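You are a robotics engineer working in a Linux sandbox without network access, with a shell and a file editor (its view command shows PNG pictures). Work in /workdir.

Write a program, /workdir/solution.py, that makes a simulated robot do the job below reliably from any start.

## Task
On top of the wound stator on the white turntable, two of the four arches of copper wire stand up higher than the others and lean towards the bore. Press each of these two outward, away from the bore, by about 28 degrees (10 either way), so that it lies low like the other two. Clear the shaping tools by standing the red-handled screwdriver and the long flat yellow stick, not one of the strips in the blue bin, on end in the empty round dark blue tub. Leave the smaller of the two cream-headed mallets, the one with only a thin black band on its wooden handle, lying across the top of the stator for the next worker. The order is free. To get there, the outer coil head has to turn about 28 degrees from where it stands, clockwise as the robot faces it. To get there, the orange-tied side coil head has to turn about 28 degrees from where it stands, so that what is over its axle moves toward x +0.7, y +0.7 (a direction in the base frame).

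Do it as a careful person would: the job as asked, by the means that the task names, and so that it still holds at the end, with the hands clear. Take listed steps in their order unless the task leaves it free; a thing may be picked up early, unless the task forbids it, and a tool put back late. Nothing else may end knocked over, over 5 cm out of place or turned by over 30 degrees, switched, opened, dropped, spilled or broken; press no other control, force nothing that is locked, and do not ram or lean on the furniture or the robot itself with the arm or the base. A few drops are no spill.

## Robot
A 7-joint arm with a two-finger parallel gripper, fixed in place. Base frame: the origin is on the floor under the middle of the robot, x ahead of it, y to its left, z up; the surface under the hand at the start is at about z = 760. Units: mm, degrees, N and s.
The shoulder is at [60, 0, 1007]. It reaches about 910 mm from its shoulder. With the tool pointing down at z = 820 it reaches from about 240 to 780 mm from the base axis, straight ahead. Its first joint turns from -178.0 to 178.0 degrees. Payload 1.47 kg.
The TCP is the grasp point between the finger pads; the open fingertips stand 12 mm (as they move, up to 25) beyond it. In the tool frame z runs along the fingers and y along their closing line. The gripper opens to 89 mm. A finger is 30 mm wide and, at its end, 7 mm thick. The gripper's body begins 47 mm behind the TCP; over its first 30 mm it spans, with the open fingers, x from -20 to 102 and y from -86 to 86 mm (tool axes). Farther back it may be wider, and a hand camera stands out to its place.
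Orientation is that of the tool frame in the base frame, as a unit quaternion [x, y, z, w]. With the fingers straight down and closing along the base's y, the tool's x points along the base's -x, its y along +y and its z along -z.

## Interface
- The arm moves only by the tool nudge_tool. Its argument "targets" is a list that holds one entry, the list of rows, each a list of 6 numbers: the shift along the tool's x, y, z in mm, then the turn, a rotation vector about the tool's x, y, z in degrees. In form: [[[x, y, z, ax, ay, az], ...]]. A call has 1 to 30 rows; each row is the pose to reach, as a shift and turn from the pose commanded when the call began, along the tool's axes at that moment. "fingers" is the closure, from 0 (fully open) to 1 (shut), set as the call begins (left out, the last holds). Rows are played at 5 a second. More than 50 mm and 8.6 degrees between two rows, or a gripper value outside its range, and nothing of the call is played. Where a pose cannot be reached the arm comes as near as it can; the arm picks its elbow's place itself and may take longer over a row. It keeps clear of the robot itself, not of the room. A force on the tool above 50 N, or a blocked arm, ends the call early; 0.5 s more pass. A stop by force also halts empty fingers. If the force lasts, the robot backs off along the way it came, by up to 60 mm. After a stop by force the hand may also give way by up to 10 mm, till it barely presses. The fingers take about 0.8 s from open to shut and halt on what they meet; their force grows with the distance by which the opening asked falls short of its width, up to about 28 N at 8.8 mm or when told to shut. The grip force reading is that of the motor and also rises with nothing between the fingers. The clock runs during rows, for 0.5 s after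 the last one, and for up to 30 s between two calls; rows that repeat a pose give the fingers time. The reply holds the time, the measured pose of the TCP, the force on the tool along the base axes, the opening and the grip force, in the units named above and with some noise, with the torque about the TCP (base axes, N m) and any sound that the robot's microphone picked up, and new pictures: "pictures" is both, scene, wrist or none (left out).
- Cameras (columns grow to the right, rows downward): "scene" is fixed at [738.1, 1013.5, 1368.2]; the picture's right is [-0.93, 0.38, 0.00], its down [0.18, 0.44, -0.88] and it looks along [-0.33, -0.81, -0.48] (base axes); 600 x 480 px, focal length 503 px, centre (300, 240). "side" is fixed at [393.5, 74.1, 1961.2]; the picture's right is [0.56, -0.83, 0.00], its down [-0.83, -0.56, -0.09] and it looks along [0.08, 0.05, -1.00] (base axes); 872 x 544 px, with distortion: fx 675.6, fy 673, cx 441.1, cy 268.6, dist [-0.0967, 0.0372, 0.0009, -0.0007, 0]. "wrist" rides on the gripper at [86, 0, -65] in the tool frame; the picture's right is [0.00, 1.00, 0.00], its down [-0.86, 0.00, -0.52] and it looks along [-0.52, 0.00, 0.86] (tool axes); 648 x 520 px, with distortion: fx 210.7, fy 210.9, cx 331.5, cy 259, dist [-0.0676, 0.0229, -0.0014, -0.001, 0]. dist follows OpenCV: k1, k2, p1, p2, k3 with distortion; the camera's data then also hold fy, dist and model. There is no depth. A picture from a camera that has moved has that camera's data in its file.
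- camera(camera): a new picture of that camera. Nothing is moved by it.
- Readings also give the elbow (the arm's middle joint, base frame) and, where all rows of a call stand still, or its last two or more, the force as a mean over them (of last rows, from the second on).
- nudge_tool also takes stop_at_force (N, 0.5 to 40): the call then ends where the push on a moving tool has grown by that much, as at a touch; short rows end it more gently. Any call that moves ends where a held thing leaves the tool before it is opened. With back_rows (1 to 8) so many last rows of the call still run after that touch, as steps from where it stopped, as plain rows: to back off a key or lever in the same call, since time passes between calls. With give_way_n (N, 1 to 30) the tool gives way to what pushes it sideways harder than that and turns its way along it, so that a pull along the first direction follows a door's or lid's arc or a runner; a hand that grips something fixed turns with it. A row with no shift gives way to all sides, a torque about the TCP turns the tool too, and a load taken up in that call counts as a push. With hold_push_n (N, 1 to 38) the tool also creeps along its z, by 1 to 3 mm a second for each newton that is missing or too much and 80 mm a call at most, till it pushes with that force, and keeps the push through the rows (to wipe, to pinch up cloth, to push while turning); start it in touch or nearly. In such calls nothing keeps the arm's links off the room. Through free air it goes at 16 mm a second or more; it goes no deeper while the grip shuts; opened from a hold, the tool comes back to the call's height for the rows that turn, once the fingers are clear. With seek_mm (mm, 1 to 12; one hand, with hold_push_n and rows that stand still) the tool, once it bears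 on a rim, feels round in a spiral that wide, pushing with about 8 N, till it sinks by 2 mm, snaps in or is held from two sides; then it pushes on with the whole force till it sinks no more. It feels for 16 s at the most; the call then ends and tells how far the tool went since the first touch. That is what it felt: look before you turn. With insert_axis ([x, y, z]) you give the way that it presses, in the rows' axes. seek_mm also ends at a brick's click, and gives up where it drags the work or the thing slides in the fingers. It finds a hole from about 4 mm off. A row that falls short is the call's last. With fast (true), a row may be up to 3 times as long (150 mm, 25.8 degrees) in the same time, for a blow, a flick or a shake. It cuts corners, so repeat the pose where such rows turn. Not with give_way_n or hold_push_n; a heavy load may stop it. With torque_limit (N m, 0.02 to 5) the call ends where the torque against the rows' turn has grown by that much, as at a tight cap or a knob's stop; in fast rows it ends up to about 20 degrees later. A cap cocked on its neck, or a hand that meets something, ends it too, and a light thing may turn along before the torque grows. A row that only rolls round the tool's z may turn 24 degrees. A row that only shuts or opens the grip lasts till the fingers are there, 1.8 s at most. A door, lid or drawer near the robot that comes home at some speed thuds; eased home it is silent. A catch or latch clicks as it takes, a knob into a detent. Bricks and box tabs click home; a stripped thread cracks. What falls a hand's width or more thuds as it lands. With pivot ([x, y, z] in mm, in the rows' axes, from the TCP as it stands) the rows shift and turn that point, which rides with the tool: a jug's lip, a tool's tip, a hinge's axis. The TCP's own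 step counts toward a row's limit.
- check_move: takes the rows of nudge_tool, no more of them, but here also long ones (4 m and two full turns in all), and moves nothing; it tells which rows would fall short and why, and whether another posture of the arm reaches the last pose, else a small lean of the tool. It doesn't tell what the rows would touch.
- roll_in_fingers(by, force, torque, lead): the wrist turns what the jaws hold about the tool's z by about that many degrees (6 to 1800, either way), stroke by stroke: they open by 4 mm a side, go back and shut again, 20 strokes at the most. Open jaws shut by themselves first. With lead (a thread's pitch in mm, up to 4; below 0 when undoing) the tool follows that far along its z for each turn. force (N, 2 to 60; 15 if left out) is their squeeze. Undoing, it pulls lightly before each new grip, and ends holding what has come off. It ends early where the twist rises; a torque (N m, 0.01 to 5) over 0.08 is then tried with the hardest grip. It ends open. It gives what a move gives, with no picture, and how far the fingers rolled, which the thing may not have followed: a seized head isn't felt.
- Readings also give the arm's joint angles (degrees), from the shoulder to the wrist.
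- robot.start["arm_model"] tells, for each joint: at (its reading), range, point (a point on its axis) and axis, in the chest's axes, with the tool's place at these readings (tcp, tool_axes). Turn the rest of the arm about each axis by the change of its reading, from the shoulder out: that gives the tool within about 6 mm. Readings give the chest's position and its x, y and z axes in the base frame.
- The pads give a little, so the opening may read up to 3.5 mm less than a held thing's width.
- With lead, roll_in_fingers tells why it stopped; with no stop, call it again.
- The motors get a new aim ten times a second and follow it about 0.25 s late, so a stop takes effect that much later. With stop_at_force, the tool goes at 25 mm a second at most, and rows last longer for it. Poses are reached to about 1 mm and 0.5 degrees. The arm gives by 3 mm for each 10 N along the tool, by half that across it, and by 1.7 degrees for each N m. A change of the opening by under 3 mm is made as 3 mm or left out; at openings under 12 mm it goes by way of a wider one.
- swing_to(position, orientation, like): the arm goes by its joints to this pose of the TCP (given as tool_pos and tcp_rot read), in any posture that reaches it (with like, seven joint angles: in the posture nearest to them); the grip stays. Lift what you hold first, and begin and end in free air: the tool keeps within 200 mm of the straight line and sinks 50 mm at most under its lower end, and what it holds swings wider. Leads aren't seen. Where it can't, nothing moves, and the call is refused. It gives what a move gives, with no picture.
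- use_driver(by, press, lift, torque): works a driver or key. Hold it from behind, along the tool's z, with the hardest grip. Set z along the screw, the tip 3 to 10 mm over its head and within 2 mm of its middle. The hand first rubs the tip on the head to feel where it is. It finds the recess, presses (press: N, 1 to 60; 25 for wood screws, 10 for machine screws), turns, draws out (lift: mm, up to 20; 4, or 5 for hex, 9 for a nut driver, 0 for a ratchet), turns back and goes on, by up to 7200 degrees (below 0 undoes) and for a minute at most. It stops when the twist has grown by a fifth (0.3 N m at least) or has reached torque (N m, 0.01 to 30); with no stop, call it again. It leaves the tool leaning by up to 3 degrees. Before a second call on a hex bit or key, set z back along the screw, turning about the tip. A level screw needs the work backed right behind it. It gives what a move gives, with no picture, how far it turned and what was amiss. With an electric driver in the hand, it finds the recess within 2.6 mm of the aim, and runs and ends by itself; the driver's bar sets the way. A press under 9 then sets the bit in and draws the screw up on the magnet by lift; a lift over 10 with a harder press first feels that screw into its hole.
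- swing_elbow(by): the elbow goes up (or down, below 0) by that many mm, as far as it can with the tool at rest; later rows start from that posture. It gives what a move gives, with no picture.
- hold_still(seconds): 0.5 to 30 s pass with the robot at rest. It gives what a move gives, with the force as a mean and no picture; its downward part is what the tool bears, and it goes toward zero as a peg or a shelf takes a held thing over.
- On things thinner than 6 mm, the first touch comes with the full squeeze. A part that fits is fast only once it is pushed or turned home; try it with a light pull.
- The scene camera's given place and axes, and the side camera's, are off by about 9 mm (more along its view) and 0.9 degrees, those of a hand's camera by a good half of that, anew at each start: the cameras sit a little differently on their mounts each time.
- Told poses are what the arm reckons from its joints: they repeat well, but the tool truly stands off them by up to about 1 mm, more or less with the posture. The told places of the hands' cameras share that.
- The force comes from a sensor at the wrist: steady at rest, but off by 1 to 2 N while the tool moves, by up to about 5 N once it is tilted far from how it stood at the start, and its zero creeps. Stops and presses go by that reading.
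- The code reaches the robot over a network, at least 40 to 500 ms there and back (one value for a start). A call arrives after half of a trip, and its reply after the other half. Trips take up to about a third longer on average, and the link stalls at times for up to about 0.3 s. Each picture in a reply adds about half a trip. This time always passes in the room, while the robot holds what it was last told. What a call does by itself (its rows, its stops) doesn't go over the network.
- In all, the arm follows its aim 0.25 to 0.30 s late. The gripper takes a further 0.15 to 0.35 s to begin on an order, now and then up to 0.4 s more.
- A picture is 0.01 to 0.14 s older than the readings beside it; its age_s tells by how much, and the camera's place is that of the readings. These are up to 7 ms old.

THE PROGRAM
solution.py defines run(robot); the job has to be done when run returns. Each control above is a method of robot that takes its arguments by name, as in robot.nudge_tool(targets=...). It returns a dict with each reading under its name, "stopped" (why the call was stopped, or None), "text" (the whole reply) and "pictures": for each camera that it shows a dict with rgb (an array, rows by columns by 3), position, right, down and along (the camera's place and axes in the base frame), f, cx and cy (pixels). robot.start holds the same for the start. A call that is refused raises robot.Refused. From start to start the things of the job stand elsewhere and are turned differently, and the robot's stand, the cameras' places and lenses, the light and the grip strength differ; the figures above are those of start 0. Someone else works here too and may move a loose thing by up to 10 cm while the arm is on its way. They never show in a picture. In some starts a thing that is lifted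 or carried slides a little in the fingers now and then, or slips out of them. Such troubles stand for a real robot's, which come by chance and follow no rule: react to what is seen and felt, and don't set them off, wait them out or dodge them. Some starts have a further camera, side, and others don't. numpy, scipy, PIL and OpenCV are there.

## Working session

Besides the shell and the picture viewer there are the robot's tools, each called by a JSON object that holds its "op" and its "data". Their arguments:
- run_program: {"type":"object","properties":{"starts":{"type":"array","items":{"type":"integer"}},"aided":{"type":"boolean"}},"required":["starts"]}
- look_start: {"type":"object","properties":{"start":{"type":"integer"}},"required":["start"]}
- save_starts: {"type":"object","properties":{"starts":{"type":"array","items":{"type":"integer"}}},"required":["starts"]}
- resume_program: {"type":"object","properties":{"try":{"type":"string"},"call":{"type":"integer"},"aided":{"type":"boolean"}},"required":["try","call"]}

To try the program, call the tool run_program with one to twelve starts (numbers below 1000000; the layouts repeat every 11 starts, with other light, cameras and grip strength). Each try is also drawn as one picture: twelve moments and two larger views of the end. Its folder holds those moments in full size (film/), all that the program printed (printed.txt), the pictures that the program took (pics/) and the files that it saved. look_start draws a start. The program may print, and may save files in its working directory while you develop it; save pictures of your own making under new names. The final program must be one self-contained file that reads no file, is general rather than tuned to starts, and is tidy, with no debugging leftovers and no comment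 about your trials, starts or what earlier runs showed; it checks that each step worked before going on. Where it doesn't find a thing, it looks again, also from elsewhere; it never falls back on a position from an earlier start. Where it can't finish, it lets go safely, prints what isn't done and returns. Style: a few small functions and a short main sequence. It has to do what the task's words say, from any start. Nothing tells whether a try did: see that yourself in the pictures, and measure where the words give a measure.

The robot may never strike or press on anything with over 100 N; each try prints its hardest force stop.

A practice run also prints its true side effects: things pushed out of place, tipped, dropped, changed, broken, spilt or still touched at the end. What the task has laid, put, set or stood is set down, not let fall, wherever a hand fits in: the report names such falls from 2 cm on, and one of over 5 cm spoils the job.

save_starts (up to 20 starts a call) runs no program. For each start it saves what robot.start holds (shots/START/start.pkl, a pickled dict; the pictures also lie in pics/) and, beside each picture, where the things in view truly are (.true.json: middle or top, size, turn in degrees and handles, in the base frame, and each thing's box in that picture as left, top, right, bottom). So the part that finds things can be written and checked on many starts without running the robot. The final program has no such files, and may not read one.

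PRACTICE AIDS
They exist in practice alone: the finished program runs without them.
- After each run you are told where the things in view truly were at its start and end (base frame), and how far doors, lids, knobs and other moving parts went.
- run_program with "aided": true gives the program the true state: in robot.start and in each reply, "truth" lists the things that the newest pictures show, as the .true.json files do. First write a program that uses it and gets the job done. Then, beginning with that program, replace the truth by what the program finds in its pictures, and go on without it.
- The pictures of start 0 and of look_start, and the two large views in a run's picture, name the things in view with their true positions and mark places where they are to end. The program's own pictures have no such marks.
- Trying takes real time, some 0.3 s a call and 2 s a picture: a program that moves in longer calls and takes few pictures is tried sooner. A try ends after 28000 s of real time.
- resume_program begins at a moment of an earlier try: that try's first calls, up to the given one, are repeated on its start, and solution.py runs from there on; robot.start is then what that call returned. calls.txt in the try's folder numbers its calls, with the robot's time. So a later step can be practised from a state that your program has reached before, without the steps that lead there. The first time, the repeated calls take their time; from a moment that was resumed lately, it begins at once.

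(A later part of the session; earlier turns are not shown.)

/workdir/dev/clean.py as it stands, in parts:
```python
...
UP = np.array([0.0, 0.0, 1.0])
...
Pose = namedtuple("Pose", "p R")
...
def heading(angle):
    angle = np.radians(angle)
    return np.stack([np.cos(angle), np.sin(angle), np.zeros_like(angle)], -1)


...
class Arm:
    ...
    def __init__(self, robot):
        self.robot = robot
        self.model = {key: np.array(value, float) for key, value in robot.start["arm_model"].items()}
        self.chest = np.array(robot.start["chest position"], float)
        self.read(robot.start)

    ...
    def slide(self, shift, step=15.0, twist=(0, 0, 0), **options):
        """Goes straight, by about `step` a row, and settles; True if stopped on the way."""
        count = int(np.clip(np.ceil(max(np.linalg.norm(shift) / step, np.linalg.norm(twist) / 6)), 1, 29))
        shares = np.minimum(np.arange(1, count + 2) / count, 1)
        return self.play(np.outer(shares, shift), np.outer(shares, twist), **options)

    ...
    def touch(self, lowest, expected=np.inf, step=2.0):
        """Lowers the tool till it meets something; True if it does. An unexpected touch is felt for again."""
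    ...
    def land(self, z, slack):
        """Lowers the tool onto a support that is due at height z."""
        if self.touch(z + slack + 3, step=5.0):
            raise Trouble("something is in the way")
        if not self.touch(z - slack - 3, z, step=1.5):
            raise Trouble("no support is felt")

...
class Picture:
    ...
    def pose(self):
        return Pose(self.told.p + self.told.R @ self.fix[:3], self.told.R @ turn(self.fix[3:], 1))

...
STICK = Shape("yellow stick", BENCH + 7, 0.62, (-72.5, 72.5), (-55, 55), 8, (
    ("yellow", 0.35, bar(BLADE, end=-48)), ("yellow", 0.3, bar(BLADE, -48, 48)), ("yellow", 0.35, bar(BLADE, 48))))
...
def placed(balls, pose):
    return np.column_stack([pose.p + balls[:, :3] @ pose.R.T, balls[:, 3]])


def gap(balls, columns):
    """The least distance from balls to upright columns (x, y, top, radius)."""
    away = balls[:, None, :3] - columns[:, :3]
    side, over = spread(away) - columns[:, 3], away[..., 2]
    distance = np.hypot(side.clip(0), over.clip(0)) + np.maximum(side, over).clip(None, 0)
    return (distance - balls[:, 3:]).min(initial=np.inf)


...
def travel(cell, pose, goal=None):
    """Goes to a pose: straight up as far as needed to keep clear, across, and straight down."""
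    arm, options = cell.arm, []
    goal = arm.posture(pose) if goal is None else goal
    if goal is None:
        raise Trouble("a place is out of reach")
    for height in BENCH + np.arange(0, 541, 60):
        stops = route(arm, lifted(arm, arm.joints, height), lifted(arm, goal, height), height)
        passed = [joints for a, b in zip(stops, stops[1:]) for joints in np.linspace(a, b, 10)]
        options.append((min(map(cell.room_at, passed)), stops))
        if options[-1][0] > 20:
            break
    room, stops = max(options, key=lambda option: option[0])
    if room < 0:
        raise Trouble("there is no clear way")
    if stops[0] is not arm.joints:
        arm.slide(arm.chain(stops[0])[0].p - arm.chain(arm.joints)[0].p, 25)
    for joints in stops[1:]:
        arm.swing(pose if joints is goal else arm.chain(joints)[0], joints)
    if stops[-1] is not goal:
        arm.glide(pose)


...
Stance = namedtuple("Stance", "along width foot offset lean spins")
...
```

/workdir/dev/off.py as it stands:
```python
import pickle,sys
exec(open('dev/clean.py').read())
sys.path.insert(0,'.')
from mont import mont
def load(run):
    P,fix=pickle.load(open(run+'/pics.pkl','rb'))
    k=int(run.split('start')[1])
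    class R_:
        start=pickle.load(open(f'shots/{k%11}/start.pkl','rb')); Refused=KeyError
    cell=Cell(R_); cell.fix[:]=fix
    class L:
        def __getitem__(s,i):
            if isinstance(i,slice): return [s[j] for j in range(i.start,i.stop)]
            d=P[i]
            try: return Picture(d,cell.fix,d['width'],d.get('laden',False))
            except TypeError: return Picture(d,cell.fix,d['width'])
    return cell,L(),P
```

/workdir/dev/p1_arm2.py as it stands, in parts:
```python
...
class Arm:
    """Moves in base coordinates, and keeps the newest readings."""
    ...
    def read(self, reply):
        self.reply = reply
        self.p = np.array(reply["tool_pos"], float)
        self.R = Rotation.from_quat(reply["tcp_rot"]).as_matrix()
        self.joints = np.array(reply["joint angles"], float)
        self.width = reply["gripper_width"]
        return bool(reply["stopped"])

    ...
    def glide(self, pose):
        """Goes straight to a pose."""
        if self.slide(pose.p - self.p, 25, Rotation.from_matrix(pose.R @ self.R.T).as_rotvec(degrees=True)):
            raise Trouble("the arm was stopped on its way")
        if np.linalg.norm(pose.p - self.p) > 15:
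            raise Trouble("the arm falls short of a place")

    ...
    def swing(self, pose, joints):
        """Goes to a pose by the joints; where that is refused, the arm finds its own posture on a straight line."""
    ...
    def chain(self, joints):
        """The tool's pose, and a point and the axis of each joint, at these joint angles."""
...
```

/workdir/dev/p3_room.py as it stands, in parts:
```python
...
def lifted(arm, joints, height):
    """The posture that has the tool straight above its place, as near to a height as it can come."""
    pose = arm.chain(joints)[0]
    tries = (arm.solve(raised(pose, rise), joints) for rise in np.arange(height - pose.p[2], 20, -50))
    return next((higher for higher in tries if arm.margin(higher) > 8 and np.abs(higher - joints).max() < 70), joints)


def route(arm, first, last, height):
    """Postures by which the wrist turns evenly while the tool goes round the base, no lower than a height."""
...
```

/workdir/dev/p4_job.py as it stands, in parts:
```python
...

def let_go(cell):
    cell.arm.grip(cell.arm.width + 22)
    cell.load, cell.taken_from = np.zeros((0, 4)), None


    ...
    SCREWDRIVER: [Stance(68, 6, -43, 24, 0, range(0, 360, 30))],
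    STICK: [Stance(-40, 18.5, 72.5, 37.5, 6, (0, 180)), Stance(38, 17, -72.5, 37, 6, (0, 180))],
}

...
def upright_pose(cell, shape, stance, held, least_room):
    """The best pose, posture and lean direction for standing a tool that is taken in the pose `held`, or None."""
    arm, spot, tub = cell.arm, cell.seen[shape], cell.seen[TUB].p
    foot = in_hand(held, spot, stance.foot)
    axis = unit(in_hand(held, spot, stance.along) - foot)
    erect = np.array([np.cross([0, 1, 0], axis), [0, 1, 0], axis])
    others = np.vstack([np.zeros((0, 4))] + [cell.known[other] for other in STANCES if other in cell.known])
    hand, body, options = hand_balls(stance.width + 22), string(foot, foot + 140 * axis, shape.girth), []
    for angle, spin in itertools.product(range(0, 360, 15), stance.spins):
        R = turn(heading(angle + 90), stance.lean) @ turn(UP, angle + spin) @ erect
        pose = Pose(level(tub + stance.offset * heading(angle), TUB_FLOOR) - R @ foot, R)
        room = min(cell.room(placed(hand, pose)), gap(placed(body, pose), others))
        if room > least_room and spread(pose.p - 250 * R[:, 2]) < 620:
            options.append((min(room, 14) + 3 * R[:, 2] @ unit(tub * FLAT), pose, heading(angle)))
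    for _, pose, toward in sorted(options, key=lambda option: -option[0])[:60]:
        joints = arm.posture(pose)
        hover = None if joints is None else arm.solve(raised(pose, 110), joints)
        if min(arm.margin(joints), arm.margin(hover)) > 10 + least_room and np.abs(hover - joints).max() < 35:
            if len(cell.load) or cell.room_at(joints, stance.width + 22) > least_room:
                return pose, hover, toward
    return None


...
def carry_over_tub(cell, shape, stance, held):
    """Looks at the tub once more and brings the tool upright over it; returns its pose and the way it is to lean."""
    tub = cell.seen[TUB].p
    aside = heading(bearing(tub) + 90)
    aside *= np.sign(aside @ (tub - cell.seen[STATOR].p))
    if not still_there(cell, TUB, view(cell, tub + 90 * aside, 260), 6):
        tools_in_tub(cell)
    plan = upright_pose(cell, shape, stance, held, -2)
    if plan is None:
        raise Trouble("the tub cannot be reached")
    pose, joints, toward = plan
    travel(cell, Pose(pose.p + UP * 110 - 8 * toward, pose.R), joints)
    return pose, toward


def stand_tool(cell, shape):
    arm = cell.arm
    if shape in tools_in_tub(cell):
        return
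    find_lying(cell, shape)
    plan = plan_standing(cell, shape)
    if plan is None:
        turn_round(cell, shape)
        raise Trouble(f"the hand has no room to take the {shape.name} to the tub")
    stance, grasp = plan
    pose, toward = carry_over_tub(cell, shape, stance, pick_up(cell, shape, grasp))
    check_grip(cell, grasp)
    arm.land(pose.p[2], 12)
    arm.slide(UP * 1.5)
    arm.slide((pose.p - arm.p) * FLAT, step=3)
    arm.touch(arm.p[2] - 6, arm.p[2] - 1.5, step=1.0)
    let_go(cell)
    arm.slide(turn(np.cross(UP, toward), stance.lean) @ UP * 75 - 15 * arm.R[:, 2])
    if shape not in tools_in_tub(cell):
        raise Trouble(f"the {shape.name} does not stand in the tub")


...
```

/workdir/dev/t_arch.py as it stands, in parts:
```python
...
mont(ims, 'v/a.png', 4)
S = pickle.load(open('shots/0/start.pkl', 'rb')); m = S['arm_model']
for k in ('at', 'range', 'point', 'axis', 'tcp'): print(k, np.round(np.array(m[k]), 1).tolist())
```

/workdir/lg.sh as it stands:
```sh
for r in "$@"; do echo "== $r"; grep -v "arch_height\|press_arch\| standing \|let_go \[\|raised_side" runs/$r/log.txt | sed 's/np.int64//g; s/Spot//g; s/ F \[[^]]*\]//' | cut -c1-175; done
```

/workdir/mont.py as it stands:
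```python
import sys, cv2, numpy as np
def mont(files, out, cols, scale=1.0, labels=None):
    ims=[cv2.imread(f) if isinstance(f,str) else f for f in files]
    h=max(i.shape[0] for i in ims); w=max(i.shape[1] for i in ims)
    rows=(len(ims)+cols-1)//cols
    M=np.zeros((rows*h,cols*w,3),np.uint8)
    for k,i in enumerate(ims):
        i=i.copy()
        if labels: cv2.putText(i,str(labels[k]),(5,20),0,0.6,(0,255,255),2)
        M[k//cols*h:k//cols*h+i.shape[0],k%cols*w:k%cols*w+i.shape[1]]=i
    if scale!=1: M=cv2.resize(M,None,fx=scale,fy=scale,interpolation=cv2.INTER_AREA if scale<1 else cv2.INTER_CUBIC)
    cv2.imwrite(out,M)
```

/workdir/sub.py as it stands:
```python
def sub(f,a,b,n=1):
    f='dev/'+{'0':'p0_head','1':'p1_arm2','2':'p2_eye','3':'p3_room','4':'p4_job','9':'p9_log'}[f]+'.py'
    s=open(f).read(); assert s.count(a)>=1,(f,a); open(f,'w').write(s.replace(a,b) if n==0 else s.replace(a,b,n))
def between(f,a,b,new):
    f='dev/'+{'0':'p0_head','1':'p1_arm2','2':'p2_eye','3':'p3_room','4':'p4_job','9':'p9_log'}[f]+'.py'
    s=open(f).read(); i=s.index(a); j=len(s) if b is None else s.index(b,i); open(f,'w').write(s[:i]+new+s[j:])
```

```bash
cd /workdir; python - <<'E'
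from sub import *
sub('4','''    STICK: [Stance(-40, 18.5, 72.5, 37.5, 6, (0, 180)), Stance(38, 17, -72.5, 37, 6, (0, 180))],
}''','''    STICK: [Stance(-40, 18.5, 72.5, 38.5, 3.5, (0, 180)), Stance(38, 17, -72.5, 38.5, 3.5, (0, 180))],
}
INSET = 10''')
sub('4','''        room = min(cell.room(placed(hand, pose)), gap(placed(body, pose), others))
''','''        inset = Pose(pose.p - INSET * heading(angle), R)
        room = min(cell.room(np.vstack([placed(hand, pose), placed(hand, inset)])), gap(placed(body, inset), others))
''')
sub('4','pose.p + UP * 110 - 8 * toward','pose.p + UP * 110 - INSET * toward')
between('4','    arm.land(pose.p[2], 12)\n','    let_go(cell)\n    arm.slide(turn','''    arm.land(pose.p[2], 12)
    seat_foot(arm, toward, stance.lean)
''')
sub('4','def stand_tool(cell, shape):','''def seat_foot(arm, toward, lean):
    """Moves a tool's foot out and sets it down. A leaning tool slips unless its foot is near the wall, yet free of
    it, so its foot is swung against the wall and a little way back."""
    twist = 0.63 * lean * np.cross(UP, toward)
    arm.slide(UP * 4)
    arm.slide(INSET * toward, 1.5, -twist)
    arm.slide(np.zeros(3), twist=twist)
    arm.touch(arm.p[2] - 10, arm.p[2] - 4, step=1.0)


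def stand_tool(cell, shape):''')
import pickle
s=pickle.load(open('shots/0/start.pkl','rb')); print(s['arm_model'])
E
awk '$2>252 && $2<297' runs/015_start8/calls.txt | tr '\n' ';'; sh lg.sh 015_start3 | sed -n 5,75p
```

```text
{'at': [50.28, -9.07, 1.11, 84.25, 0.13, 104.77, -128.5], 'range': [[-175.0, 175.0], [-116.0, 118.0], [-175.0, 175.0], [-3.0, 181.0], [-175.0, 175.0], [-95.0, 178.0], [-175.0, 175.0]], 'point': [[60.0, 0.0, 0.0], [60.0, 0.0, 0.0], [30.5, -35.5, 289.3], [62.8, 5.0, 297.6], [256.8, 248.5, 460.1], [256.8, 248.5, 460.1], [304.3, 307.9, 363.2]], 'axis': [[0.0, 0.0, 1.0], [-0.7691, 0.6391, 0.0], [-0.1008, -0.1213, 0.9875], [-0.7812, 0.6242, -0.0031], [0.6029, 0.7557, 0.2557], [-0.7816, 0.6238, -0.0009], [0.0012, 0.0001, -1.0]], 'slides': [False, False, False, False, False, False, False], 'tcp': [304.5, 307.9, 213.4], 'tool_axes': [[-1.0, 0.0017, -0.0012], [0.0017, 1.0, 0.0001], [0.0012, 0.0001, -1.0]]}
126 253.6 s swing_to;127 254.7 s nudge_tool;128 257.4 s nudge_tool;129 259.3 s swing_to;130 261.1 s swing_to;131 264.7 s swing_to;132 266.4 s nudge_tool;133 271.6 s nudge_tool;134 275.1 s nudge_tool;135 276.4 s nudge_tool;136 278.1 s nudge_tool;137 279.9 s nudge_tool;138 281.2 s nudge_tool;139 283.9 s nudge_tool;140 285.1 s nudge_tool;141 287.5 s nudge_tool;142 290.3 s nudge_tool;143 294.2 s nudge_tool;158.8 press_coil_heads [] -> None | p [558.8, -228.3, 1041.9] w 0.0
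171.9 spot_in [[#12 #13 #14] tub [628.0, -52.0, 845.0] 130] -> ([629.8, -50.3, 845.0] yaw 0 sl 0.0 s 0.68) 
171.9 tools_in_tub [] -> [] 
184.4 spot_in [[#15 #16 #17] screwdriver [594.0, 66.0, 772.0] 130] -> ([593.1, 66.9, 772.3] yaw -119 sl -3.6 s 0.94) 
184.4 plan_standing [ screwdriver] -> None 
184.4 plan_standing [ screwdriver] -> [foot-43 Grasp((68, 1, (0)) [8, 38, 0, 94, 0, 48, -8])] 
194.8   glance [#18] ([592.3, 70.4, 772.3] yaw -119 sl -3.6 s 0.79) off 3.6
200.3 land [ 785.0 4] -> None | p [593.1, 66.5, 783.2] w 45.6
207.1 pick_up [ screwdriver Grasp((0, 1, 0) [7, 27, 0, 113, 0, 40, 126])] -> Pose([593, 66, 785] g0 az166 camz0.0) | p [592.5, 66.4, 850.0] w 23.2
220.5   before letting go #19 [5.7, 27.1, 1.5, 112.7, -1.4, 40.1, -7.8] room 2
223.5   after letting go #20
226.1 put_down [ Pose([593, 66, 785] g0 az-59 camz0.0)] -> None | p [592.7, 66.6, 895.2] w 44.8
226.1 turn_round [ screwdriver] -> None | p [592.7, 66.6, 895.2] w 44.8
226.1 !! stand_tool [ screwdriver] Trouble('the hand has no room to take the red screwdriver to the tub') | p [592.7, 66.6, 895.2] w 44.8 
229.2   after letting go #21
231.7 put_down [ None] -> None | p [592.6, 66.2, 1005.4] w 66.8
242.2 spot_in [[#22 #23 #24] tub [629.8, -50.3, 845.0] 130] -> ([629.7, -50.5, 845.0] yaw 0 sl 0.0 s 0.69) 
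242.2 tools_in_tub [] -> [] 
253.2 spot_in [[#25 #26 #27] screwdriver [593.1, 66.9, 772.3] 130] -> ([592.1, 64.3, 772.7] yaw 16 sl -2.8 s 0.93) 
253.2 plan_standing [ screwdriver] -> [foot-43 Grasp((68, 1, (-10)) [8, 46, 0, 78, -1, 66, -7])] 
262.0   glance [#28] ([591.7, 64.5, 772.7] yaw 16 sl -2.8 s 0.84) off 0.5
267.4 land [ 787.2 4] -> None | p [660.0, 83.8, 787.0] w 27.6
274.0 pick_up [ screwdriver Grasp((68, 1, (-10)) [8, 46, 0, 78, -1, 66, -7])] -> Pose([660, 84, 789] g10 az-165 camz-0.2) | p [660.1, 83.8, 853.7] w 6.4
277.8   glance [#29] ([629.6, -50.3, 845.0] yaw 0 sl 0.0 s 0.81) off 0.2
285.7   stop: the held thing left the tool; the commanded pose is now the  | p [602.5, 148.4, 1055.9] w 0.0
285.7 !! swing Pose([634, -51, 1060] g83 az-0 camz1.0) [-10.2, 9.8, 0.0, 143.5, -12.2, -56.7, 5.5] from [-74.9, 20.5, 86.6, 146.1, -14.1, -38.3, -13.7] Trouble('the arm was st
285.7 !! carry_over_tub [ screwdriver foot-43 Pose([660, 84, 789] g10 az-165 camz-0.2)] Trouble('the arm was stopped on its way') | p [602.5, 148.4, 1055.9] w 0.0 
285.7 !! stand_tool [ screwdriver] Trouble('the arm was stopped on its way') | p [602.5, 148.4, 1055.9] w 0.0 
286.6   before letting go #30 [-74.8, 20.5, 86.5, 146.1, -14.2, -38.3, -13.6] room 196
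289.8   after letting go #31
290.9 put_down [ Pose([660, 84, 789] g10 az-165 camz-0.2)] -> None | p [602.6, 148.6, 1055.7] w 22.0
305.7 spot_in [[#32 #33 #34] tub [629.7, -50.5, 845.0] 130] -> ([629.9, -50.3, 845.0] yaw 0 sl 0.0 s 0.68) 
305.7 tools_in_tub [] -> [] 
316.2 spot_in [[#35 #36 #37] screwdriver [592.1, 64.3, 772.7] 130] -> ([627.9, 77.2, 772.6] yaw -52 sl -2.9 s 0.93) 
316.2 plan_standing [ screwdriver] -> None 
316.2 plan_standing [ screwdriver] -> [foot-43 Grasp((68, 1, (0)) [6, 45, 0, 83, 0, 53, 13])] 
326.4   glance [#38] ([629.6, 78.3, 772.6] yaw -53 sl -2.9 s 0.92) off 2.0
332.1 land [ 785.0 4] -> None | p [628.0, 77.0, 783.2] w 46.0
338.4   stop: stopped in row 5: the held thing left the tool; the commande | p [627.7, 77.2, 850.2] w 0.0
338.4 !! pick_up [ screwdriver Grasp((0, -1, 0) [8, 33, 0, 103, 0, 44, -120])] Trouble('the thing is not in the fingers') | p [627.7, 77.2, 850.2] w 0.0 
338.4 !! turn_round [ screwdriver] Trouble('the thing is not in the fingers') | p [627.7, 77.2, 850.2] w 0.0 
338.4 !! stand_tool [ screwdriver] Trouble('the thing is not in the fingers') | p [627.7, 77.2, 850.2] w 0.0 
339.3   before letting go #39 [5.7, 26.6, 2.3, 101.2, -1.4, 52.1, -119.0] room 58
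342.3   after letting go #40
344.8 put_down [ Pose([628, 77, 785] g0 az-26 camz-0.0)] -> None | p [627.6, 77.1, 960.7] w 22.0
357.1 spot_in [[#41 #42 #43] tub [629.9, -50.3, 845.0] 130] -> ([629.6, -50.4, 845.0] yaw 0 sl 0.0 s 0.70) 
357.1 tools_in_tub [] -> [] 
368.7 spot_in [[#44 #45 #46] screwdriver [627.9, 77.2, 772.6] 130] -> ([625.1, 88.5, 776.3] yaw -55 sl -4.3 s 0.91) 
368.7 plan_standing [ screwdriver] -> None 
368.7 plan_standing [ screwdriver] -> [foot-43 Grasp((68, 1, (0)) [7, 44, 0, 83, 0, 52, 16])] 
376.8   glance [#47] ([623.7, 88.1, 776.3] yaw -55 sl -4.3 s 0.91) off 1.4
382.5 land [ 785.0 4] -> None | p [625.5, 88.7, 783.1] w 46.0
388.9 pick_up [ screwdriver Grasp((0, 1, 0) [9, 33, 0, 103, 0, 44, 63])] -> Pose([625, 89, 785] g0 az-117 camz0.0) | p [625.4, 88.7, 850.5] w 24.8
398.1   before letting go #48 [8.7, 32.9, 0.2, 103.1, -0.3, 44.3, 18.5] room 20
401.3   after letting go #49
403.9 put_down [ Pose([625, 89, 785] g0 az-72 camz0.0)] -> None | p [624.6, 88.6, 894.9] w 46.4
403.9 turn_round [ screwdriver] -> None | p [624.6, 88.6, 894.9] w 46.4
403.9 !! stand_tool [ screwdriver] Trouble('the hand has no room to take the red screwdriver to the tub') | p [624.6, 88.6, 894.9] w 46.4 
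407.2   after letting go #50
409.7 put_down [ None] -> None | p [624.6, 88.5, 1005.1] w 68.4
419.5 spot_in [[#51 #52 #53] tub [629.6, -50.4, 845.0] 130] -> ([629.6, -50.8, 845.0] yaw 0 sl 0.0 s 0.68) 
419.5 tools_in_tub [] -> [] 
429.9 spot_in [[#54 #55 #56] screwdriver [625.1, 88.5, 776.3] 130] -> ([624.8, 88.8, 774.4] yaw -10 sl -2.0 s 0.92) 
429.9 plan_standing [ screwdriver] -> [foot-43 Grasp((68, 1, (0)) [7, 44, 0, 84, 0, 52, 17])] 
439.2   glance [#57] ([625.5, 87.9, 774.4] yaw -11 sl -2.0 s 0.85) off 1.2
444.6 land [ 785.0 4] -> None | p [692.0, 76.1, 784.9] w 28.1
451.1 pick_up [ screwdriver Grasp((68, 1, (0)) [7, 44, 0, 84, 0, 52, 17])] -> Pose([692, 76, 787] g0 az58 camz0.0) | p [691.7, 76.4, 851.4] w 5.2
454.7   glance [#58] ([629.5, -50.0, 845.0] yaw 0 sl 0.0 s 0.80) off 0.8
464.3 carry_over_tub [ screwdriver foot-43 Pose([692, 76, 787] g0 az58 camz0.0)] -> [Pose([636, -23, 875] g92 az-45 camz1.0) [0.7, 0.7, 0.0]] | p [630.0, -28.1, 984.1] w 5.2
472.4 land [ 874.5 12] -> None | p [630.3, -28.3, 874.5] w 5.2
477.3   before letting go #59 [18.2, 33.0, 1.3, 124.9, -115.0, 83.2, 159.8] room 15
```

```bash
cd /workdir; cat > dev/x2.py <<'E'

def run(robot):
    arm = Arm(robot)
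    j0 = arm.joints.copy(); p0 = Pose(arm.p, arm.R)
    print("from", j0, arm.p)
    goal = np.array([30.5, 16.7, 0.0, 131.1, 81.1, -76.7, -32.0])
    def sw(j, tag, pose=None):
        pose = pose or arm.chain(j)[0]
        try:
            r = robot.swing_to(position=pose.p.tolist(), like=list(map(float, j)), orientation=Rotation.from_matrix(pose.R).as_quat().tolist())
            arm.read(r); print(tag, np.round(j).tolist(), "->", arm.joints.round().tolist(), r["t"], r["text"][:150].split("\n")[0])
        except robot.Refused as e: print(tag, np.round(j).tolist(), "refused", str(e)[:300])
    for s in (0.25, 0.5, 0.75, 1.0):
        sw(j0 + s * (goal - j0), f"share {s}")
    sw(j0, "back")
    sw(goal, "whole")
    sw(goal, "again")
E
cat dev/p0_head.py dev/p1_arm2.py dev/x2.py > solution.py
```

```text
(no output)
```

{"op": "resume_program", "data": {"try": "015_start8", "call": 130}}

```text
start 8: the program ran to its end; ended at 273 s after 7 calls; force stops 0; side effects: red screwdriver is still touched; picture: runs/019_start8/film.png
truly, at the start (base frame, mm): outer coil head middle [438.0, -271.0, 971.0], turned to -28.0 degrees (shut -30.0, open 14.0); orange-tied side coil head middle [473.0, -226.0, 973.0], turned to -28.0 degrees (shut -30.0, open 14.0); red screwdriver middle [570.0, 103.0, 769.0], turned -46.0 degrees; dark blue tub middle [535.0, -35.0, 803.0], turned -106.0 degrees; yellow slot stick middle [724.0, 37.0, 769.0], turned -130.0 degrees; small nylon mallet middle [330.0, -407.0, 774.0], turned 161.0 degrees; wound stator middle [435.0, -226.0, 872.0], turned -180.0 degrees; inner coil head middle [438.0, -181.0, 964.0], turned to -0.0 degrees (shut -30.0, open 36.0); untied side coil head middle [393.0, -226.0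, 964.0], turned to -0.0 degrees (shut -30.0, open 14.0)
truly, at the end (base frame, mm): outer coil head middle [439.0, -281.0, 963.0], turned to -1.7 degrees (shut -30.0, open 14.0); orange-tied side coil head middle [483.0, -226.0, 965.0], turned to -2.6 degrees (shut -30.0, open 14.0); red screwdriver middle [556.0, -27.0, 1025.0], turned 133.0 degrees; dark blue tub middle [535.0, -35.0, 803.0], turned -106.0 degrees; yellow slot stick middle [724.0, 37.0, 769.0], turned -130.0 degrees; small nylon mallet middle [330.0, -407.0, 774.0], turned 161.0 degrees; wound stator middle [435.0, -226.0, 872.0], turned -180.0 degrees; inner coil head middle [438.0, -182.0, 964.0], turned to -0.2 degrees (shut -30.0, open 36.0); untied side coil head middle [393.0, -227.0, 964.0], turned to -0.3 degrees (shut -30.0, open 14.0); orange tie scrap middle [636.0, 110.0, 760.0], its own corners [[644.0, 125.0, 760.0], [633.0, 114.0, 760.0], [628.0, 95.0, 760.0], [650.0, 118.0, 760.0]], 100% lying open; flat file middle [707.0, 73.0, 767.0], turned -52.0 degrees; paper offcut middle [697.0, -80.0, 760.0], its own corners [[704.0, -70.0, 760.0], [686.0, -85.0, 760.0], [691.0, -91.0, 760.0], [709.0, -76.0, 760.0]], 100% lying open; bent paper strip middle [637.0, -171.0, 760.0], its own corners [[634.0, -145.0, 760.0], [607.0, -197.0, 760.0], [615.0, -201.0, 760.0], [672.0, -174.0, 760.0]], 100% lying open; cradle roller middle [761.0, -72.0, 792.0], turned to -0.0 degrees (shut 0.0, open 360.0); turntable middle [439.0, -226.0, 776.0], turned to 0.3 degrees (shut 0.0, open 360.0); turntable base middle [439.0, -226.0, 765.0], turned -135.0 degrees
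truly, parts that move: outer coil head turns from -30 (shut) to 14 (open) degrees: -28 at the start, -28 to -1.7 on the way, -1.7 at the end; orange-tied side coil head turns from -30 (shut) to 14 (open) degrees: -28 at the start, -28 to -2.6 on the way, -2.6 at the end; inner coil head turns from -30 (shut) to 36 (open) degrees: -0 at the start, -0.2 to -0 on the way, -0.2 at the end; untied side coil head turns from -30 (shut) to 14 (open) degrees: -0 at the start, -0.3 to -0 on the way, -0.3 at the end; turntable turns from 0 (shut) to 360 (open) degrees: 0 at the start, -2.8 to 4.7 on the way, 0.3 at the end; cradle roller turns from 0 (shut) to 360 (open) degrees: -0 at the start, -0 to -0 on the way, -0 at the end; tongs arm turns from 0 (shut) to 17 (open) degrees: -0 at the start, -0 to -0 on the way, -0 at the end
from [ 21.  -17.1   1.6 157.   53.5 -38.2 -20.3] [ 527.1    9.7 1060.1]
share 0.25 [23.0, -9.0, 1.0, 151.0, 60.0, -48.0, -23.0] -> [20.0, -9.0, 5.0, 150.0, 61.0, -47.0, -23.0] 262.4 t: 262.4
share 0.5 [26.0, -0.0, 1.0, 144.0, 67.0, -57.0, -26.0] -> [20.0, -0.0, 6.0, 144.0, 67.0, -58.0, -26.0] 263.8 t: 263.8
share 0.75 [28.0, 8.0, 0.0, 138.0, 74.0, -67.0, -29.0] -> [28.0, 8.0, 1.0, 138.0, 74.0, -67.0, -29.0] 265.1 t: 265.1
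share 1.0 [30.0, 17.0, 0.0, 131.0, 81.0, -77.0, -32.0] -> [30.0, 17.0, 1.0, 131.0, 81.0, -77.0, -32.0] 266.5 t: 266.5
back [21.0, -17.0, 2.0, 157.0, 54.0, -38.0, -20.0] -> [20.0, -17.0, 3.0, 157.0, 53.0, -38.0, -19.0] 268.4 t: 268.4
whole [30.0, 17.0, 0.0, 131.0, 81.0, -77.0, -32.0] -> [-70.0, -80.0, 82.0, 152.0, 20.0, 4.0, 59.0] 272.1 t: 272.1
again [30.0, 17.0, 0.0, 131.0, 81.0, -77.0, -32.0] refused it found no way there; nothing moved
```

```bash
cd /workdir; cat > /tmp/a.py <<'E'
exec(open('dev/off.py').read())
cell,L,P=load('runs/015_start8'); arm=cell.arm
j0=np.array([21,-17.1,1.6,157,53.5,-38.2,-20.3]); g=np.array([30.5, 16.7, 0.0, 131.1, 81.1, -76.7, -32.0]); w=np.array([-70.1, -80.4, 82.3, 151.5, 20.2, 3.7, 58.7])
for goal in (g,w):
    print([arm.chain(j)[0].p.round().tolist() for j in np.linspace(j0,goal,7)])
    print([arm.chain(j)[1][3].round().tolist() for j in np.linspace(j0,goal,4)])
E
python /tmp/a.py; grep -h "refused\|swing" runs/014_*/log.txt runs/013*/log.txt | cut -c1-260 | head -20
```

```text
[[527.0, 10.0, 1061.0], [539.0, 1.0, 1067.0], [547.0, -6.0, 1070.0], [551.0, -11.0, 1071.0], [551.0, -15.0, 1069.0], [547.0, -15.0, 1065.0], [540.0, -13.0, 1060.0]]
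[[26.0, -11.0, 1303.0], [80.0, 10.0, 1304.0], [131.0, 37.0, 1294.0], [176.0, 68.0, 1273.0]]
[[527.0, 10.0, 1061.0], [521.0, 25.0, 1143.0], [503.0, 48.0, 1207.0], [491.0, 76.0, 1232.0], [500.0, 91.0, 1209.0], [524.0, 67.0, 1146.0], [540.0, -14.0, 1060.0]]
[[26.0, -11.0, 1303.0], [-79.0, 48.0, 1266.0], [-95.0, 185.0, 1182.0], [11.0, 288.0, 1063.0]]
178.3 !! swing Pose([455, 331, 987] g85 az15 camz1.0) [60.9, 24.4, 0.0, 142.8, 47.5, -75.8, -9.4] from [53.1, -0.9, 2.4, 154.6, 29.8, -41.8, -3.0] Refused('it found no way there; nothing moved')
179.4 !! swing Pose([463, 333, 1037] g89 az15 camz1.0) [60.9, 18.6, 0.0, 142.7, 47.5, -75.8, -9.4] from [52.7, -6.3, 2.9, 154.4, 30.1, -41.7, -3.3] Refused('it found no way there; nothing moved')
18.7 !! swing Pose([347, -179, 1160] g31 az-27 camz0.5) [-34.1, -50.0, 0.0, 136.7, 3.9, 62.5, -7.7] from [6.5, -41.7, 0.8, 126.9, -4.3, 65.3, 9.8] Refused('it found no way there; nothing moved')
20.5 !! swing Pose([347, -179, 1210] g37 az-28 camz0.6) [-34.1, -51.3, 0.0, 132.2, 3.9, 62.5, -7.7] from [6.5, -42.5, 0.6, 121.9, -4.2, 65.5, 9.7] Refused('it found no way there; nothing moved')
22.2 !! swing Pose([347, -179, 1260] g42 az-29 camz0.7) [-34.1, -51.2, 0.0, 126.8, 3.9, 62.5, -7.7] from [6.2, -41.0, 0.8, 109.8, -4.0, 65.8, 9.6] Refused('it found no way there; nothing moved')
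24.2 !! swing Pose([347, -179, 1310] g47 az-29 camz0.7) [-34.1, -50.1, 0.0, 120.6, 3.9, 62.5, -7.7] from [5.6, -32.7, 0.9, 86.4, -3.7, 66.0, 9.3] Refused('it found no way there; nothing moved')
26.7 !! swing Pose([347, -179, 1360] g52 az-30 camz0.8) [-34.1, -48.1, 0.0, 113.9, 3.9, 62.5, -7.7] from [5.0, -8.0, 1.5, 38.0, -3.4, 66.1, 9.2] Refused('it found no way there; nothing moved')
29.9 !! swing Pose([347, -179, 1410] g56 az-30 camz0.8) [-34.1, -45.4, 0.0, 106.6, 3.9, 62.5, -7.7] from [-13.5, -15.6, 0.2, 48.9, -0.7, 64.3, 1.2] Refused('it found no way there; nothing moved')
32.9 !! swing Pose([347, -179, 1460] g61 az-30 camz0.9) [-34.1, -42.1, 0.0, 98.7, 3.9, 62.5, -7.7] from [-15.7, -8.9, -4.6, 36.5, -1.9, 63.1, -2.4] Refused('it found no way there; nothing moved')
42.1 !! swing Pose([347, -179, 1160] g31 az-27 camz0.5) [-34.1, -50.0, 0.0, 136.7, 3.9, 62.5, -7.7] from [-23.8, -43.1, -2.2, 101.6, 0.1, 62.9, -4.5] Refused('it found no way there; nothing moved')
43.8 !! swing Pose([347, -179, 1210] g37 az-28 camz0.6) [-34.1, -51.3, 0.0, 132.2, 3.9, 62.5, -7.7] from [-23.5, -39.5, -2.2, 93.2, -0.1, 62.9, -4.5] Refused('it found no way there; nothing moved')
45.7 !! swing Pose([347, -179, 1260] g42 az-29 camz0.7) [-34.1, -51.2, 0.0, 126.8, 3.9, 62.5, -7.7] from [-22.9, -29.7, -2.5, 73.4, -0.4, 63.5, -4.6] Refused('it found no way there; nothing moved')
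50.8 !! swing Pose([347, -179, 1310] g47 az-29 camz0.7) [-34.1, -50.1, 0.0, 120.6, 3.9, 62.5, -7.7] from [-26.0, -36.7, -2.1, 87.1, -0.1, 62.9, -5.3] Refused('it found no way there; nothing moved')
53.3 !! swing Pose([347, -179, 1360] g52 az-30 camz0.8) [-34.1, -48.1, 0.0, 113.9, 3.9, 62.5, -7.7] from [-25.3, -8.1, -3.1, 34.2, -0.7, 63.5, -5.3] Refused('it found no way there; nothing moved')
56.2 !! swing Pose([347, -179, 1410] g56 az-30 camz0.8) [-34.1, -45.4, 0.0, 106.6, 3.9, 62.5, -7.7] from [-25.4, -15.7, -3.1, 47.6, -1.3, 62.5, -5.3] Refused('it found no way there; nothing moved')
59.3 !! swing Pose([347, -179, 1460] g61 az-30 camz0.9) [-34.1, -42.1, 0.0, 98.7, 3.9, 62.5, -7.7] from [-25.3, -6.6, -4.7, 31.4, -0.5, 64.5, -6.1] Refused('it found no way there; nothing moved')
66.2 !! swing Pose([348, -178, 1443] g59 az-28 camz0.9) [-28.9, -42.8, -2.3, 100.6, 1.8, 63.5, -6.9] from [-25.3, -6.6, -4.7, 31.4, -0.4, 64.5, -6.1] Refused('it found no way there; nothing moved')
70.4 !! swing Pose([347, -179, 1210] g37 az-28 camz0.6) [-34.1, -51.3, 0.0, 132.2, 3.9, 62.5, -7.7] from [-27.5, -39.1, -2.9, 92.2, 1.1, 63.4, -6.5] Refused('it found no way there; nothing moved')
72.3 !! swing Pose([347, -179, 1260] g42 az-29 camz0.7) [-34.1, -51.2, 0.0, 126.8, 3.9, 62.5, -7.7] from [-26.7, -28.9, -3.1, 71.7, 0.8, 64.1, -6.3] Refused('it found no way there; nothing moved')
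76.7 !! swing Pose([347, -179, 1310] g47 az-29 camz0.7) [-34.1, -50.1, 0.0, 120.6, 3.9, 62.5, -7.7] from [-29.2, -36.7, -1.8, 87.0, 1.1, 62.6, -6.1] Refused('it found no way there; nothing moved')
```

```bash
cd /workdir; cat > dev/x2.py <<'E'

def run(robot):
    arm = Arm(robot)
    home = arm.joints.copy()
    goals = [[30.5, 16.7, 0.0, 131.1, 81.1, -76.7, -32.0], [-10.2, 9.8, 0.0, 143.5, -12.2, -56.7, 5.5], [60.9, 18.6, 0.0, 142.7, 47.5, -75.8, -9.4], [98.9, 25, 0, 152.1, 77.0, -78.9, 15.2], [20, 10, 0, 145, -50, -70, 20], [10, 0, 0, 150, 5, -55, 170]]
    for goal in goals:
        for g in (lifted(arm, np.array(goal, float), 1100), home):
            t = arm.reply["t"]; out = []
            for j in route(arm, arm.joints, g, 1100)[1:]:
                pose = arm.chain(j)[0]
                way = "g" if min(j[5], arm.joints[5]) < 10 else "s"
                try: arm.glide(pose) if way == "g" else arm.swing(pose, j)
                except Trouble as e: way += "!" + str(e)
                out.append(f"{way}{np.abs(arm.joints - j).max():.0f}")
            print(g.round().tolist(), "->", arm.joints.round().tolist(), *out, round(arm.reply["t"] - t, 1))
E
cat dev/p0_head.py dev/p1_arm2.py dev/p2_eye.py dev/p3_room.py dev/x2.py > solution.py
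```

```text
(no output)
```

{"op": "resume_program", "data": {"try": "015_start8", "call": 128, "aided": true}}

```text
start 8: the program ran to its end; ended at 344 s after 37 calls; force stops 0; side effects: red screwdriver is still touched; picture: runs/020_start8/film.png
truly, at the start (base frame, mm): outer coil head middle [438.0, -271.0, 971.0], turned to -28.0 degrees (shut -30.0, open 14.0); orange-tied side coil head middle [473.0, -226.0, 973.0], turned to -28.0 degrees (shut -30.0, open 14.0); red screwdriver middle [570.0, 103.0, 769.0], turned -46.0 degrees; dark blue tub middle [535.0, -35.0, 803.0], turned -106.0 degrees; yellow slot stick middle [724.0, 37.0, 769.0], turned -130.0 degrees; small nylon mallet middle [330.0, -407.0, 774.0], turned 161.0 degrees; wound stator middle [435.0, -226.0, 872.0], turned -180.0 degrees; inner coil head middle [438.0, -181.0, 964.0], turned to -0.0 degrees (shut -30.0, open 36.0); untied side coil head middle [393.0, -226.0, 964.0], turned to -0.0 degrees (shut -30.0, open 14.0)
truly, at the end (base frame, mm): outer coil head middle [439.0, -281.0, 963.0], turned to -1.7 degrees (shut -30.0, open 14.0); orange-tied side coil head middle [483.0, -226.0, 965.0], turned to -2.6 degrees (shut -30.0, open 14.0); red screwdriver middle [487.0, 50.0, 1021.0], turned 5.0 degrees; dark blue tub middle [535.0, -35.0, 803.0], turned -106.0 degrees; yellow slot stick middle [724.0, 37.0, 769.0], turned -130.0 degrees; small nylon mallet middle [330.0, -407.0, 774.0], turned 161.0 degrees; wound stator middle [435.0, -226.0, 872.0], turned -180.0 degrees; inner coil head middle [438.0, -182.0, 964.0], turned to -0.2 degrees (shut -30.0, open 36.0); untied side coil head middle [393.0, -227.0, 964.0], turned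 to -0.3 degrees (shut -30.0, open 14.0); orange tie scrap middle [636.0, 110.0, 760.0], its own corners [[644.0, 125.0, 760.0], [633.0, 114.0, 760.0], [628.0, 95.0, 760.0], [650.0, 118.0, 760.0]], 100% lying open; flat file middle [707.0, 73.0, 767.0], turned -52.0 degrees; paper offcut middle [697.0, -80.0, 760.0], its own corners [[704.0, -70.0, 760.0], [686.0, -85.0, 760.0], [691.0, -91.0, 760.0], [709.0, -76.0, 760.0]], 100% lying open; tongs arm middle [762.0, 166.0, 800.0], turned to -0.0 degrees (shut 0.0, open 17.0); cradle roller middle [761.0, -72.0, 792.0], turned to -0.0 degrees (shut 0.0, open 360.0); bent paper strip middle [637.0, -171.0, 760.0], its own corners [[634.0, -145.0, 760.0], [607.0, -197.0, 760.0], [615.0, -201.0, 760.0], [672.0, -174.0, 760.0]], 100% lying open; thread offcut middle [295.0, -115.0, 761.0]
truly, parts that move: outer coil head turns from -30 (shut) to 14 (open) degrees: -28 at the start, -28 to -1.7 on the way, -1.7 at the end; orange-tied side coil head turns from -30 (shut) to 14 (open) degrees: -28 at the start, -28 to -2.6 on the way, -2.6 at the end; inner coil head turns from -30 (shut) to 36 (open) degrees: -0 at the start, -0.2 to -0 on the way, -0.2 at the end; untied side coil head turns from -30 (shut) to 14 (open) degrees: -0 at the start, -0.3 to -0 on the way, -0.3 at the end; turntable turns from 0 (shut) to 360 (open) degrees: 0 at the start, -2.8 to 4.7 on the way, 0.3 at the end; cradle roller turns from 0 (shut) to 360 (open) degrees: -0 at the start, -0 to -0 on the way, -0 at the end; tongs arm turns from 0 (shut) to 17 (open) degrees: -0 at the start, -0 to -0 on the way, -0 at the end; cradle roller turns from 0 (shut) to 360 (open) degrees: -0 at the start, -0 to -0 on the way, -0 at the end
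[31.0, 12.0, 0.0, 128.0, 83.0, -76.0, -40.0] -> [-81.0, -41.0, 100.0, 127.0, 108.0, -40.0, -45.0] g20 g48 g112 7.2
[8.0, -29.0, -1.0, 141.0, -2.0, 37.0, 2.0] -> [46.0, -6.0, -35.0, 106.0, 172.0, -48.0, -172.0] g17 g113 g174 6.5
[-11.0, 3.0, 0.0, 143.0, -14.0, -50.0, 8.0] -> [21.0, 4.0, -33.0, 142.0, -16.0, -50.0, 11.0] g10 g10 g1 g17 g33 9.0
[8.0, -29.0, -1.0, 141.0, -2.0, 37.0, 2.0] -> [9.0, -29.0, -2.0, 141.0, -3.0, 37.0, 3.0] g6 g2 4.3
[62.0, 8.0, 0.0, 141.0, 52.0, -68.0, -20.0] -> [10.0, 14.0, 56.0, 140.0, 50.0, -76.0, -28.0] g8 g27 g56 6.0
[8.0, -29.0, -1.0, 141.0, -2.0, 37.0, 2.0] -> [-15.0, -31.0, 19.0, 141.0, 17.0, 38.0, -12.0] g3 g12 g22 6.0
[100.0, -4.0, 0.0, 144.0, 87.0, -74.0, -22.0] -> [24.0, -14.0, 73.0, 144.0, 93.0, -62.0, -22.0] g5 g21 g76 7.2
[8.0, -29.0, -1.0, 141.0, -2.0, 37.0, 2.0] -> [8.0, -29.0, -1.0, 141.0, -1.0, 37.0, 1.0] g9 g30 s1 7.4
[19.0, 5.0, 0.0, 143.0, -53.0, -66.0, 26.0] -> [70.0, 8.0, -53.0, 142.0, -52.0, -71.0, 30.0] g14 g27 g53 6.8
[8.0, -29.0, -1.0, 141.0, -2.0, 37.0, 2.0] -> [29.0, -31.0, -19.0, 140.0, -19.0, 39.0, 15.0] g7 g4 g21 6.7
[10.0, 0.0, 0.0, 150.0, 5.0, -55.0, 170.0] -> [62.0, 0.0, -52.0, 150.0, 5.0, -55.0, 170.0] g8 g24 g52 9.5
[8.0, -29.0, -1.0, 141.0, -2.0, 37.0, 2.0] -> [51.0, -37.0, -37.0, 139.0, -37.0, 45.0, 28.0] g4 g28 g43 9.6
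```

```bash
cd /workdir; cat > dev/x2.py <<'E'

def run(robot):
    arm = Arm(robot)
    home = arm.joints.copy()
    goals = [[30.5, 16.7, 0.0, 131.1, 81.1, -76.7, -32.0], [-10.2, 9.8, 0.0, 143.5, -12.2, -56.7, 5.5], [60.9, 18.6, 0.0, 142.7, 47.5, -75.8, -9.4], [98.9, 25, 0, 152.1, 77.0, -78.9, 15.2], [20, 10, 0, 145, -50, -70, 20], [10, 0, 0, 150, 5, -55, 170], [0, 25, 0, 130, 0, -65, 0], [-40, 30, 0, 135, -60, -80, 30]]
    for goal in goals:
        for g in (lifted(arm, np.array(goal, float), 1060), home):
            t = arm.reply["t"]; out = []
            stops = route(arm, arm.joints, g, 1060)
            for a, b in zip(stops, stops[1:]):
                for j in np.linspace(a, b, 5 if b[5] < 0 else 2)[1:]:
                    pose = arm.chain(j)[0]
                    way = ""
                    try: arm.read(robot.swing_to(position=pose.p.tolist(), like=j.tolist(), orientation=Rotation.from_matrix(pose.R).as_quat().tolist()))
                    except robot.Refused as e: way += "!"
                    out.append(f"{way}{np.abs(arm.joints - j).max():.0f}")
            print(g.round().astype(int).tolist(), "->", arm.joints.round().astype(int).tolist(), *out, round(arm.reply["t"] - t, 1))
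E
cat dev/p0_head.py dev/p1_arm2.py dev/p2_eye.py dev/p3_room.py dev/x2.py > solution.py
```

```text
(no output)
```

{"op": "resume_program", "data": {"try": "015_start8", "call": 128, "aided": true}}

```text
start 8: the program ran to its end; ended at 453 s after 138 calls; force stops 0; side effects: red screwdriver is still touched; picture: runs/021_start8/film.png
truly, at the start (base frame, mm): outer coil head middle [438.0, -271.0, 971.0], turned to -28.0 degrees (shut -30.0, open 14.0); orange-tied side coil head middle [473.0, -226.0, 973.0], turned to -28.0 degrees (shut -30.0, open 14.0); red screwdriver middle [570.0, 103.0, 769.0], turned -46.0 degrees; dark blue tub middle [535.0, -35.0, 803.0], turned -106.0 degrees; yellow slot stick middle [724.0, 37.0, 769.0], turned -130.0 degrees; small nylon mallet middle [330.0, -407.0, 774.0], turned 161.0 degrees; wound stator middle [435.0, -226.0, 872.0], turned -180.0 degrees; inner coil head middle [438.0, -181.0, 964.0], turned to -0.0 degrees (shut -30.0, open 36.0); untied side coil head middle [393.0, -226.0, 964.0], turned to -0.0 degrees (shut -30.0, open 14.0)
truly, at the end (base frame, mm): outer coil head middle [439.0, -281.0, 963.0], turned to -1.7 degrees (shut -30.0, open 14.0); orange-tied side coil head middle [483.0, -226.0, 965.0], turned to -2.6 degrees (shut -30.0, open 14.0); red screwdriver middle [487.0, 50.0, 1020.0], turned 5.0 degrees; dark blue tub middle [535.0, -35.0, 803.0], turned -106.0 degrees; yellow slot stick middle [724.0, 37.0, 769.0], turned -130.0 degrees; small nylon mallet middle [330.0, -407.0, 774.0], turned 161.0 degrees; wound stator middle [435.0, -226.0, 872.0], turned -180.0 degrees; inner coil head middle [438.0, -182.0, 964.0], turned to -0.2 degrees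 (shut -30.0, open 36.0); untied side coil head middle [393.0, -227.0, 964.0], turned to -0.3 degrees (shut -30.0, open 14.0); orange tie scrap middle [636.0, 110.0, 760.0], its own corners [[644.0, 125.0, 760.0], [633.0, 114.0, 760.0], [628.0, 95.0, 760.0], [650.0, 118.0, 760.0]], 100% lying open; flat file middle [707.0, 73.0, 767.0], turned -52.0 degrees; paper offcut middle [697.0, -80.0, 760.0], its own corners [[704.0, -70.0, 760.0], [686.0, -85.0, 760.0], [691.0, -91.0, 760.0], [709.0, -76.0, 760.0]], 100% lying open; tongs arm middle [762.0, 166.0, 800.0], turned to -0.0 degrees (shut 0.0, open 17.0); cradle roller middle [761.0, -72.0, 792.0], turned to -0.0 degrees (shut 0.0, open 360.0); bent paper strip middle [637.0, -171.0, 760.0], its own corners [[634.0, -145.0, 760.0], [607.0, -197.0, 760.0], [615.0, -201.0, 760.0], [672.0, -174.0, 760.0]], 100% lying open; thread offcut middle [295.0, -115.0, 761.0]
truly, parts that move: outer coil head turns from -30 (shut) to 14 (open) degrees: -28 at the start, -28 to -1.7 on the way, -1.7 at the end; orange-tied side coil head turns from -30 (shut) to 14 (open) degrees: -28 at the start, -28 to -2.6 on the way, -2.6 at the end; inner coil head turns from -30 (shut) to 36 (open) degrees: -0 at the start, -0.2 to -0 on the way, -0.2 at the end; untied side coil head turns from -30 (shut) to 14 (open) degrees: -0 at the start, -0.3 to -0 on the way, -0.3 at the end; tongs arm turns from 0 (shut) to 17 (open) degrees: -0 at the start, -0 to -0 on the way, -0 at the end; cradle roller turns from 0 (shut) to 360 (open) degrees: -0 at the start, -0 to -0 on the way, -0 at the end; turntable turns from 0 (shut) to 360 (open) degrees: 0.3 at the start, 0.3 to 0.3 on the way, 0.3 at the end; cradle roller turns from 0 (shut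) to 360 (open) degrees: -0 at the start, -0 to -0 on the way, -0 at the end
[30, 17, 0, 131, 81, -77, -32] -> [30, 17, 0, 131, 81, -77, -32] 0 1 1 4 9 2 2 2 5 7 0 0 16.0
[8, -29, -1, 141, -2, 37, 2] -> [7, -29, -1, 141, -1, 37, 2] 0 0 2 0 2 2 4 1 0 12.6
[-10, 10, 0, 144, -12, -57, 6] -> [-10, 10, 0, 144, -12, -57, 6] 0 1 0 2 3 5 5 6 0 12.0
[8, -29, -1, 141, -2, 37, 2] -> [8, -29, -1, 141, -2, 37, 2] 1 1 2 3 0 0 8.7
[61, 14, 0, 142, 49, -73, -13] -> [58, 15, 3, 142, 49, -74, -14] 4 7 2 1 1 5 8 1 3 12.6
[8, -29, -1, 141, -2, 37, 2] -> [7, -29, 0, 141, -1, 37, 2] 1 3 5 2 1 1 8.9
[100, 2, 0, 148, 85, -75, -12] -> [86, 2, 14, 148, 85, -75, -13] 1 1 1 4 8 1 1 3 4 4 9 14 16.2
[8, -29, -1, 141, -2, 37, 2] -> [7, -29, 0, 141, -1, 37, 2] 2 1 2 1 2 2 4 2 0 12.5
[20, 10, 0, 145, -50, -70, 20] -> [23, 10, -4, 145, -50, -70, 21] 2 6 4 1 3 4 5 4 4 12.2
[8, -29, -1, 141, -2, 37, 2] -> [8, -29, -1, 141, -2, 37, 2] 1 2 1 1 1 0 8.8
[10, 0, 0, 150, 5, -55, 170] -> [17, 0, -7, 150, 5, -55, 170] 1 7 14 3 2 2 6 7 7 13.7
[8, -29, -1, 141, -2, 37, 2] -> [8, -29, -1, 141, -2, 37, 2] 1 0 2 4 0 0 10.9
[0, 25, 0, 130, 0, -65, 0] -> [-1, 25, 1, 130, 0, -65, -1] 2 2 2 2 2 2 2 1 1 13.1
[8, -29, -1, 141, -2, 37, 2] -> [8, -29, -1, 141, -2, 37, 3] 1 1 1 2 3 1 9.0
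[-41, 18, 0, 134, -64, -74, 41] -> [-39, 18, -2, 134, -64, -75, 42] 1 1 3 0 5 1 1 5 3 5 1 2 15.8
[8, -29, -1, 141, -2, 37, 2] -> [8, -29, -1, 141, -2, 37, 2] 1 2 4 1 4 3 9 1 0 12.7
```

```bash
cd /workdir; python - <<'E'
from sub import *
sub('3','''    for joints in stops[1:]:
        arm.swing(pose if joints is goal else arm.chain(joints)[0], joints)
    if stops[-1] is not goal:
''','''    for a, b in zip(stops, stops[1:]):
        # The arm keeps to the posture asked with the wrist bent back only if it is led there in small steps.
        for joints in np.linspace(a, b, 5)[1:-1] if b[5] < 0 else ():
            arm.swing(arm.chain(joints)[0], joints)
        arm.swing(pose if b is goal else arm.chain(b)[0], b)
    if stops[-1] is not goal:
''')
E
grep -h "glance" runs/013*/log.txt runs/015*/log.txt | awk '{print $(NF-2), $NF}' | tr -d ')' | sort -n | head -12 | tr '\n' ';'; echo; grep -B2 -A1 "glance" runs/015_start5/log.txt | grep "glance\|plan_st\|!!" | cut -c1-170;  grep -B1 "glance \[#40" runs/015_start8/log.txt | cut -c1-170
```

```text
0.00 1.4;0.00 1.4;0.00 1.4;0.13 7.4;0.14 3.4;0.20 4.5;0.24 3.0;0.28 3.2;0.36 2.1;0.36 4.2;0.41 3.6;0.44 2.4;
160.9 plan_standing [ screwdriver] -> [foot-43 Grasp((68, 1, np.int64(-30)) [52, 6, 0, 148, 89, 15, 62])] 
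170.8   glance [#18] Spot([330.3, 408.0, 771.7] yaw -96 sl -4.4 s 0.14) off 3.4
170.8 !! pick_up [ screwdriver Grasp((68, 1, np.int64(-30)) [52, 6, 0, 148, 89, 15, 62])] Trouble('the red screwdriver has been moved') | p [322.2, 323.7, 849.4] F [0.3, 
203.2 plan_standing [ screwdriver] -> [foot-43 Grasp((68, -1, np.int64(-30)) [52, 6, 0, 148, 89, 15, -118])] 
214.6   glance [#26] Spot([330.5, 404.0, 772.7] yaw -96 sl -4.2 s 0.89) off 0.7
232.8   glance [#27] Spot([423.4, 347.2, 845.0] yaw 0 sl 0.0 s 0.72) off 0.6
305.5 plan_standing [ stick] -> [foot72.5 Grasp((-40, -1, np.float64(10.0)) [47, 44, 0, 86, 11, 44, 124])] 
316.2   glance [#39] Spot([483.8, 534.0, 772.5] yaw 98 sl 8.3 s 0.20) off 4.5
316.2 !! pick_up [ stick Grasp((-40, -1, np.float64(10.0)) [47, 44, 0, 86, 11, 44, 124])] Trouble('the yellow stick has been moved') | p [490.9, 495.0, 847.0] F [0.4, -0.
346.5 plan_standing [ stick] -> [foot72.5 Grasp((-40, -1, np.float64(0.0)) [49, 49, 0, 75, 0, 56, 133])] 
358.7   glance [#47] Spot([484.0, 535.5, 771.3] yaw 97 sl 7.4 s 0.28) off 3.2
378.7   glance [#48] Spot([423.9, 348.2, 845.0] yaw 0 sl 0.0 s 0.63) off 1.7
459.9   glance [#60] Spot([527.0, -51.5, 774.7] yaw -155 sl -4.4 s 0.79) off 9.7
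479.2   glance [#61] Spot([472.5, 147.9, 968.0] yaw 0 sl 0.0 s 0.70) off 1.5
333.2 plan_standing [ stick] -> [foot72.5 Grasp((-40, -1, np.float64(10.0)) [-2, 40, 0, 93, 12, 42, 120])] 
344.6   glance [#40] Spot([720.3, 36.9, 770.3] yaw 52 sl 6.6 s 0.44) off 2.4
```

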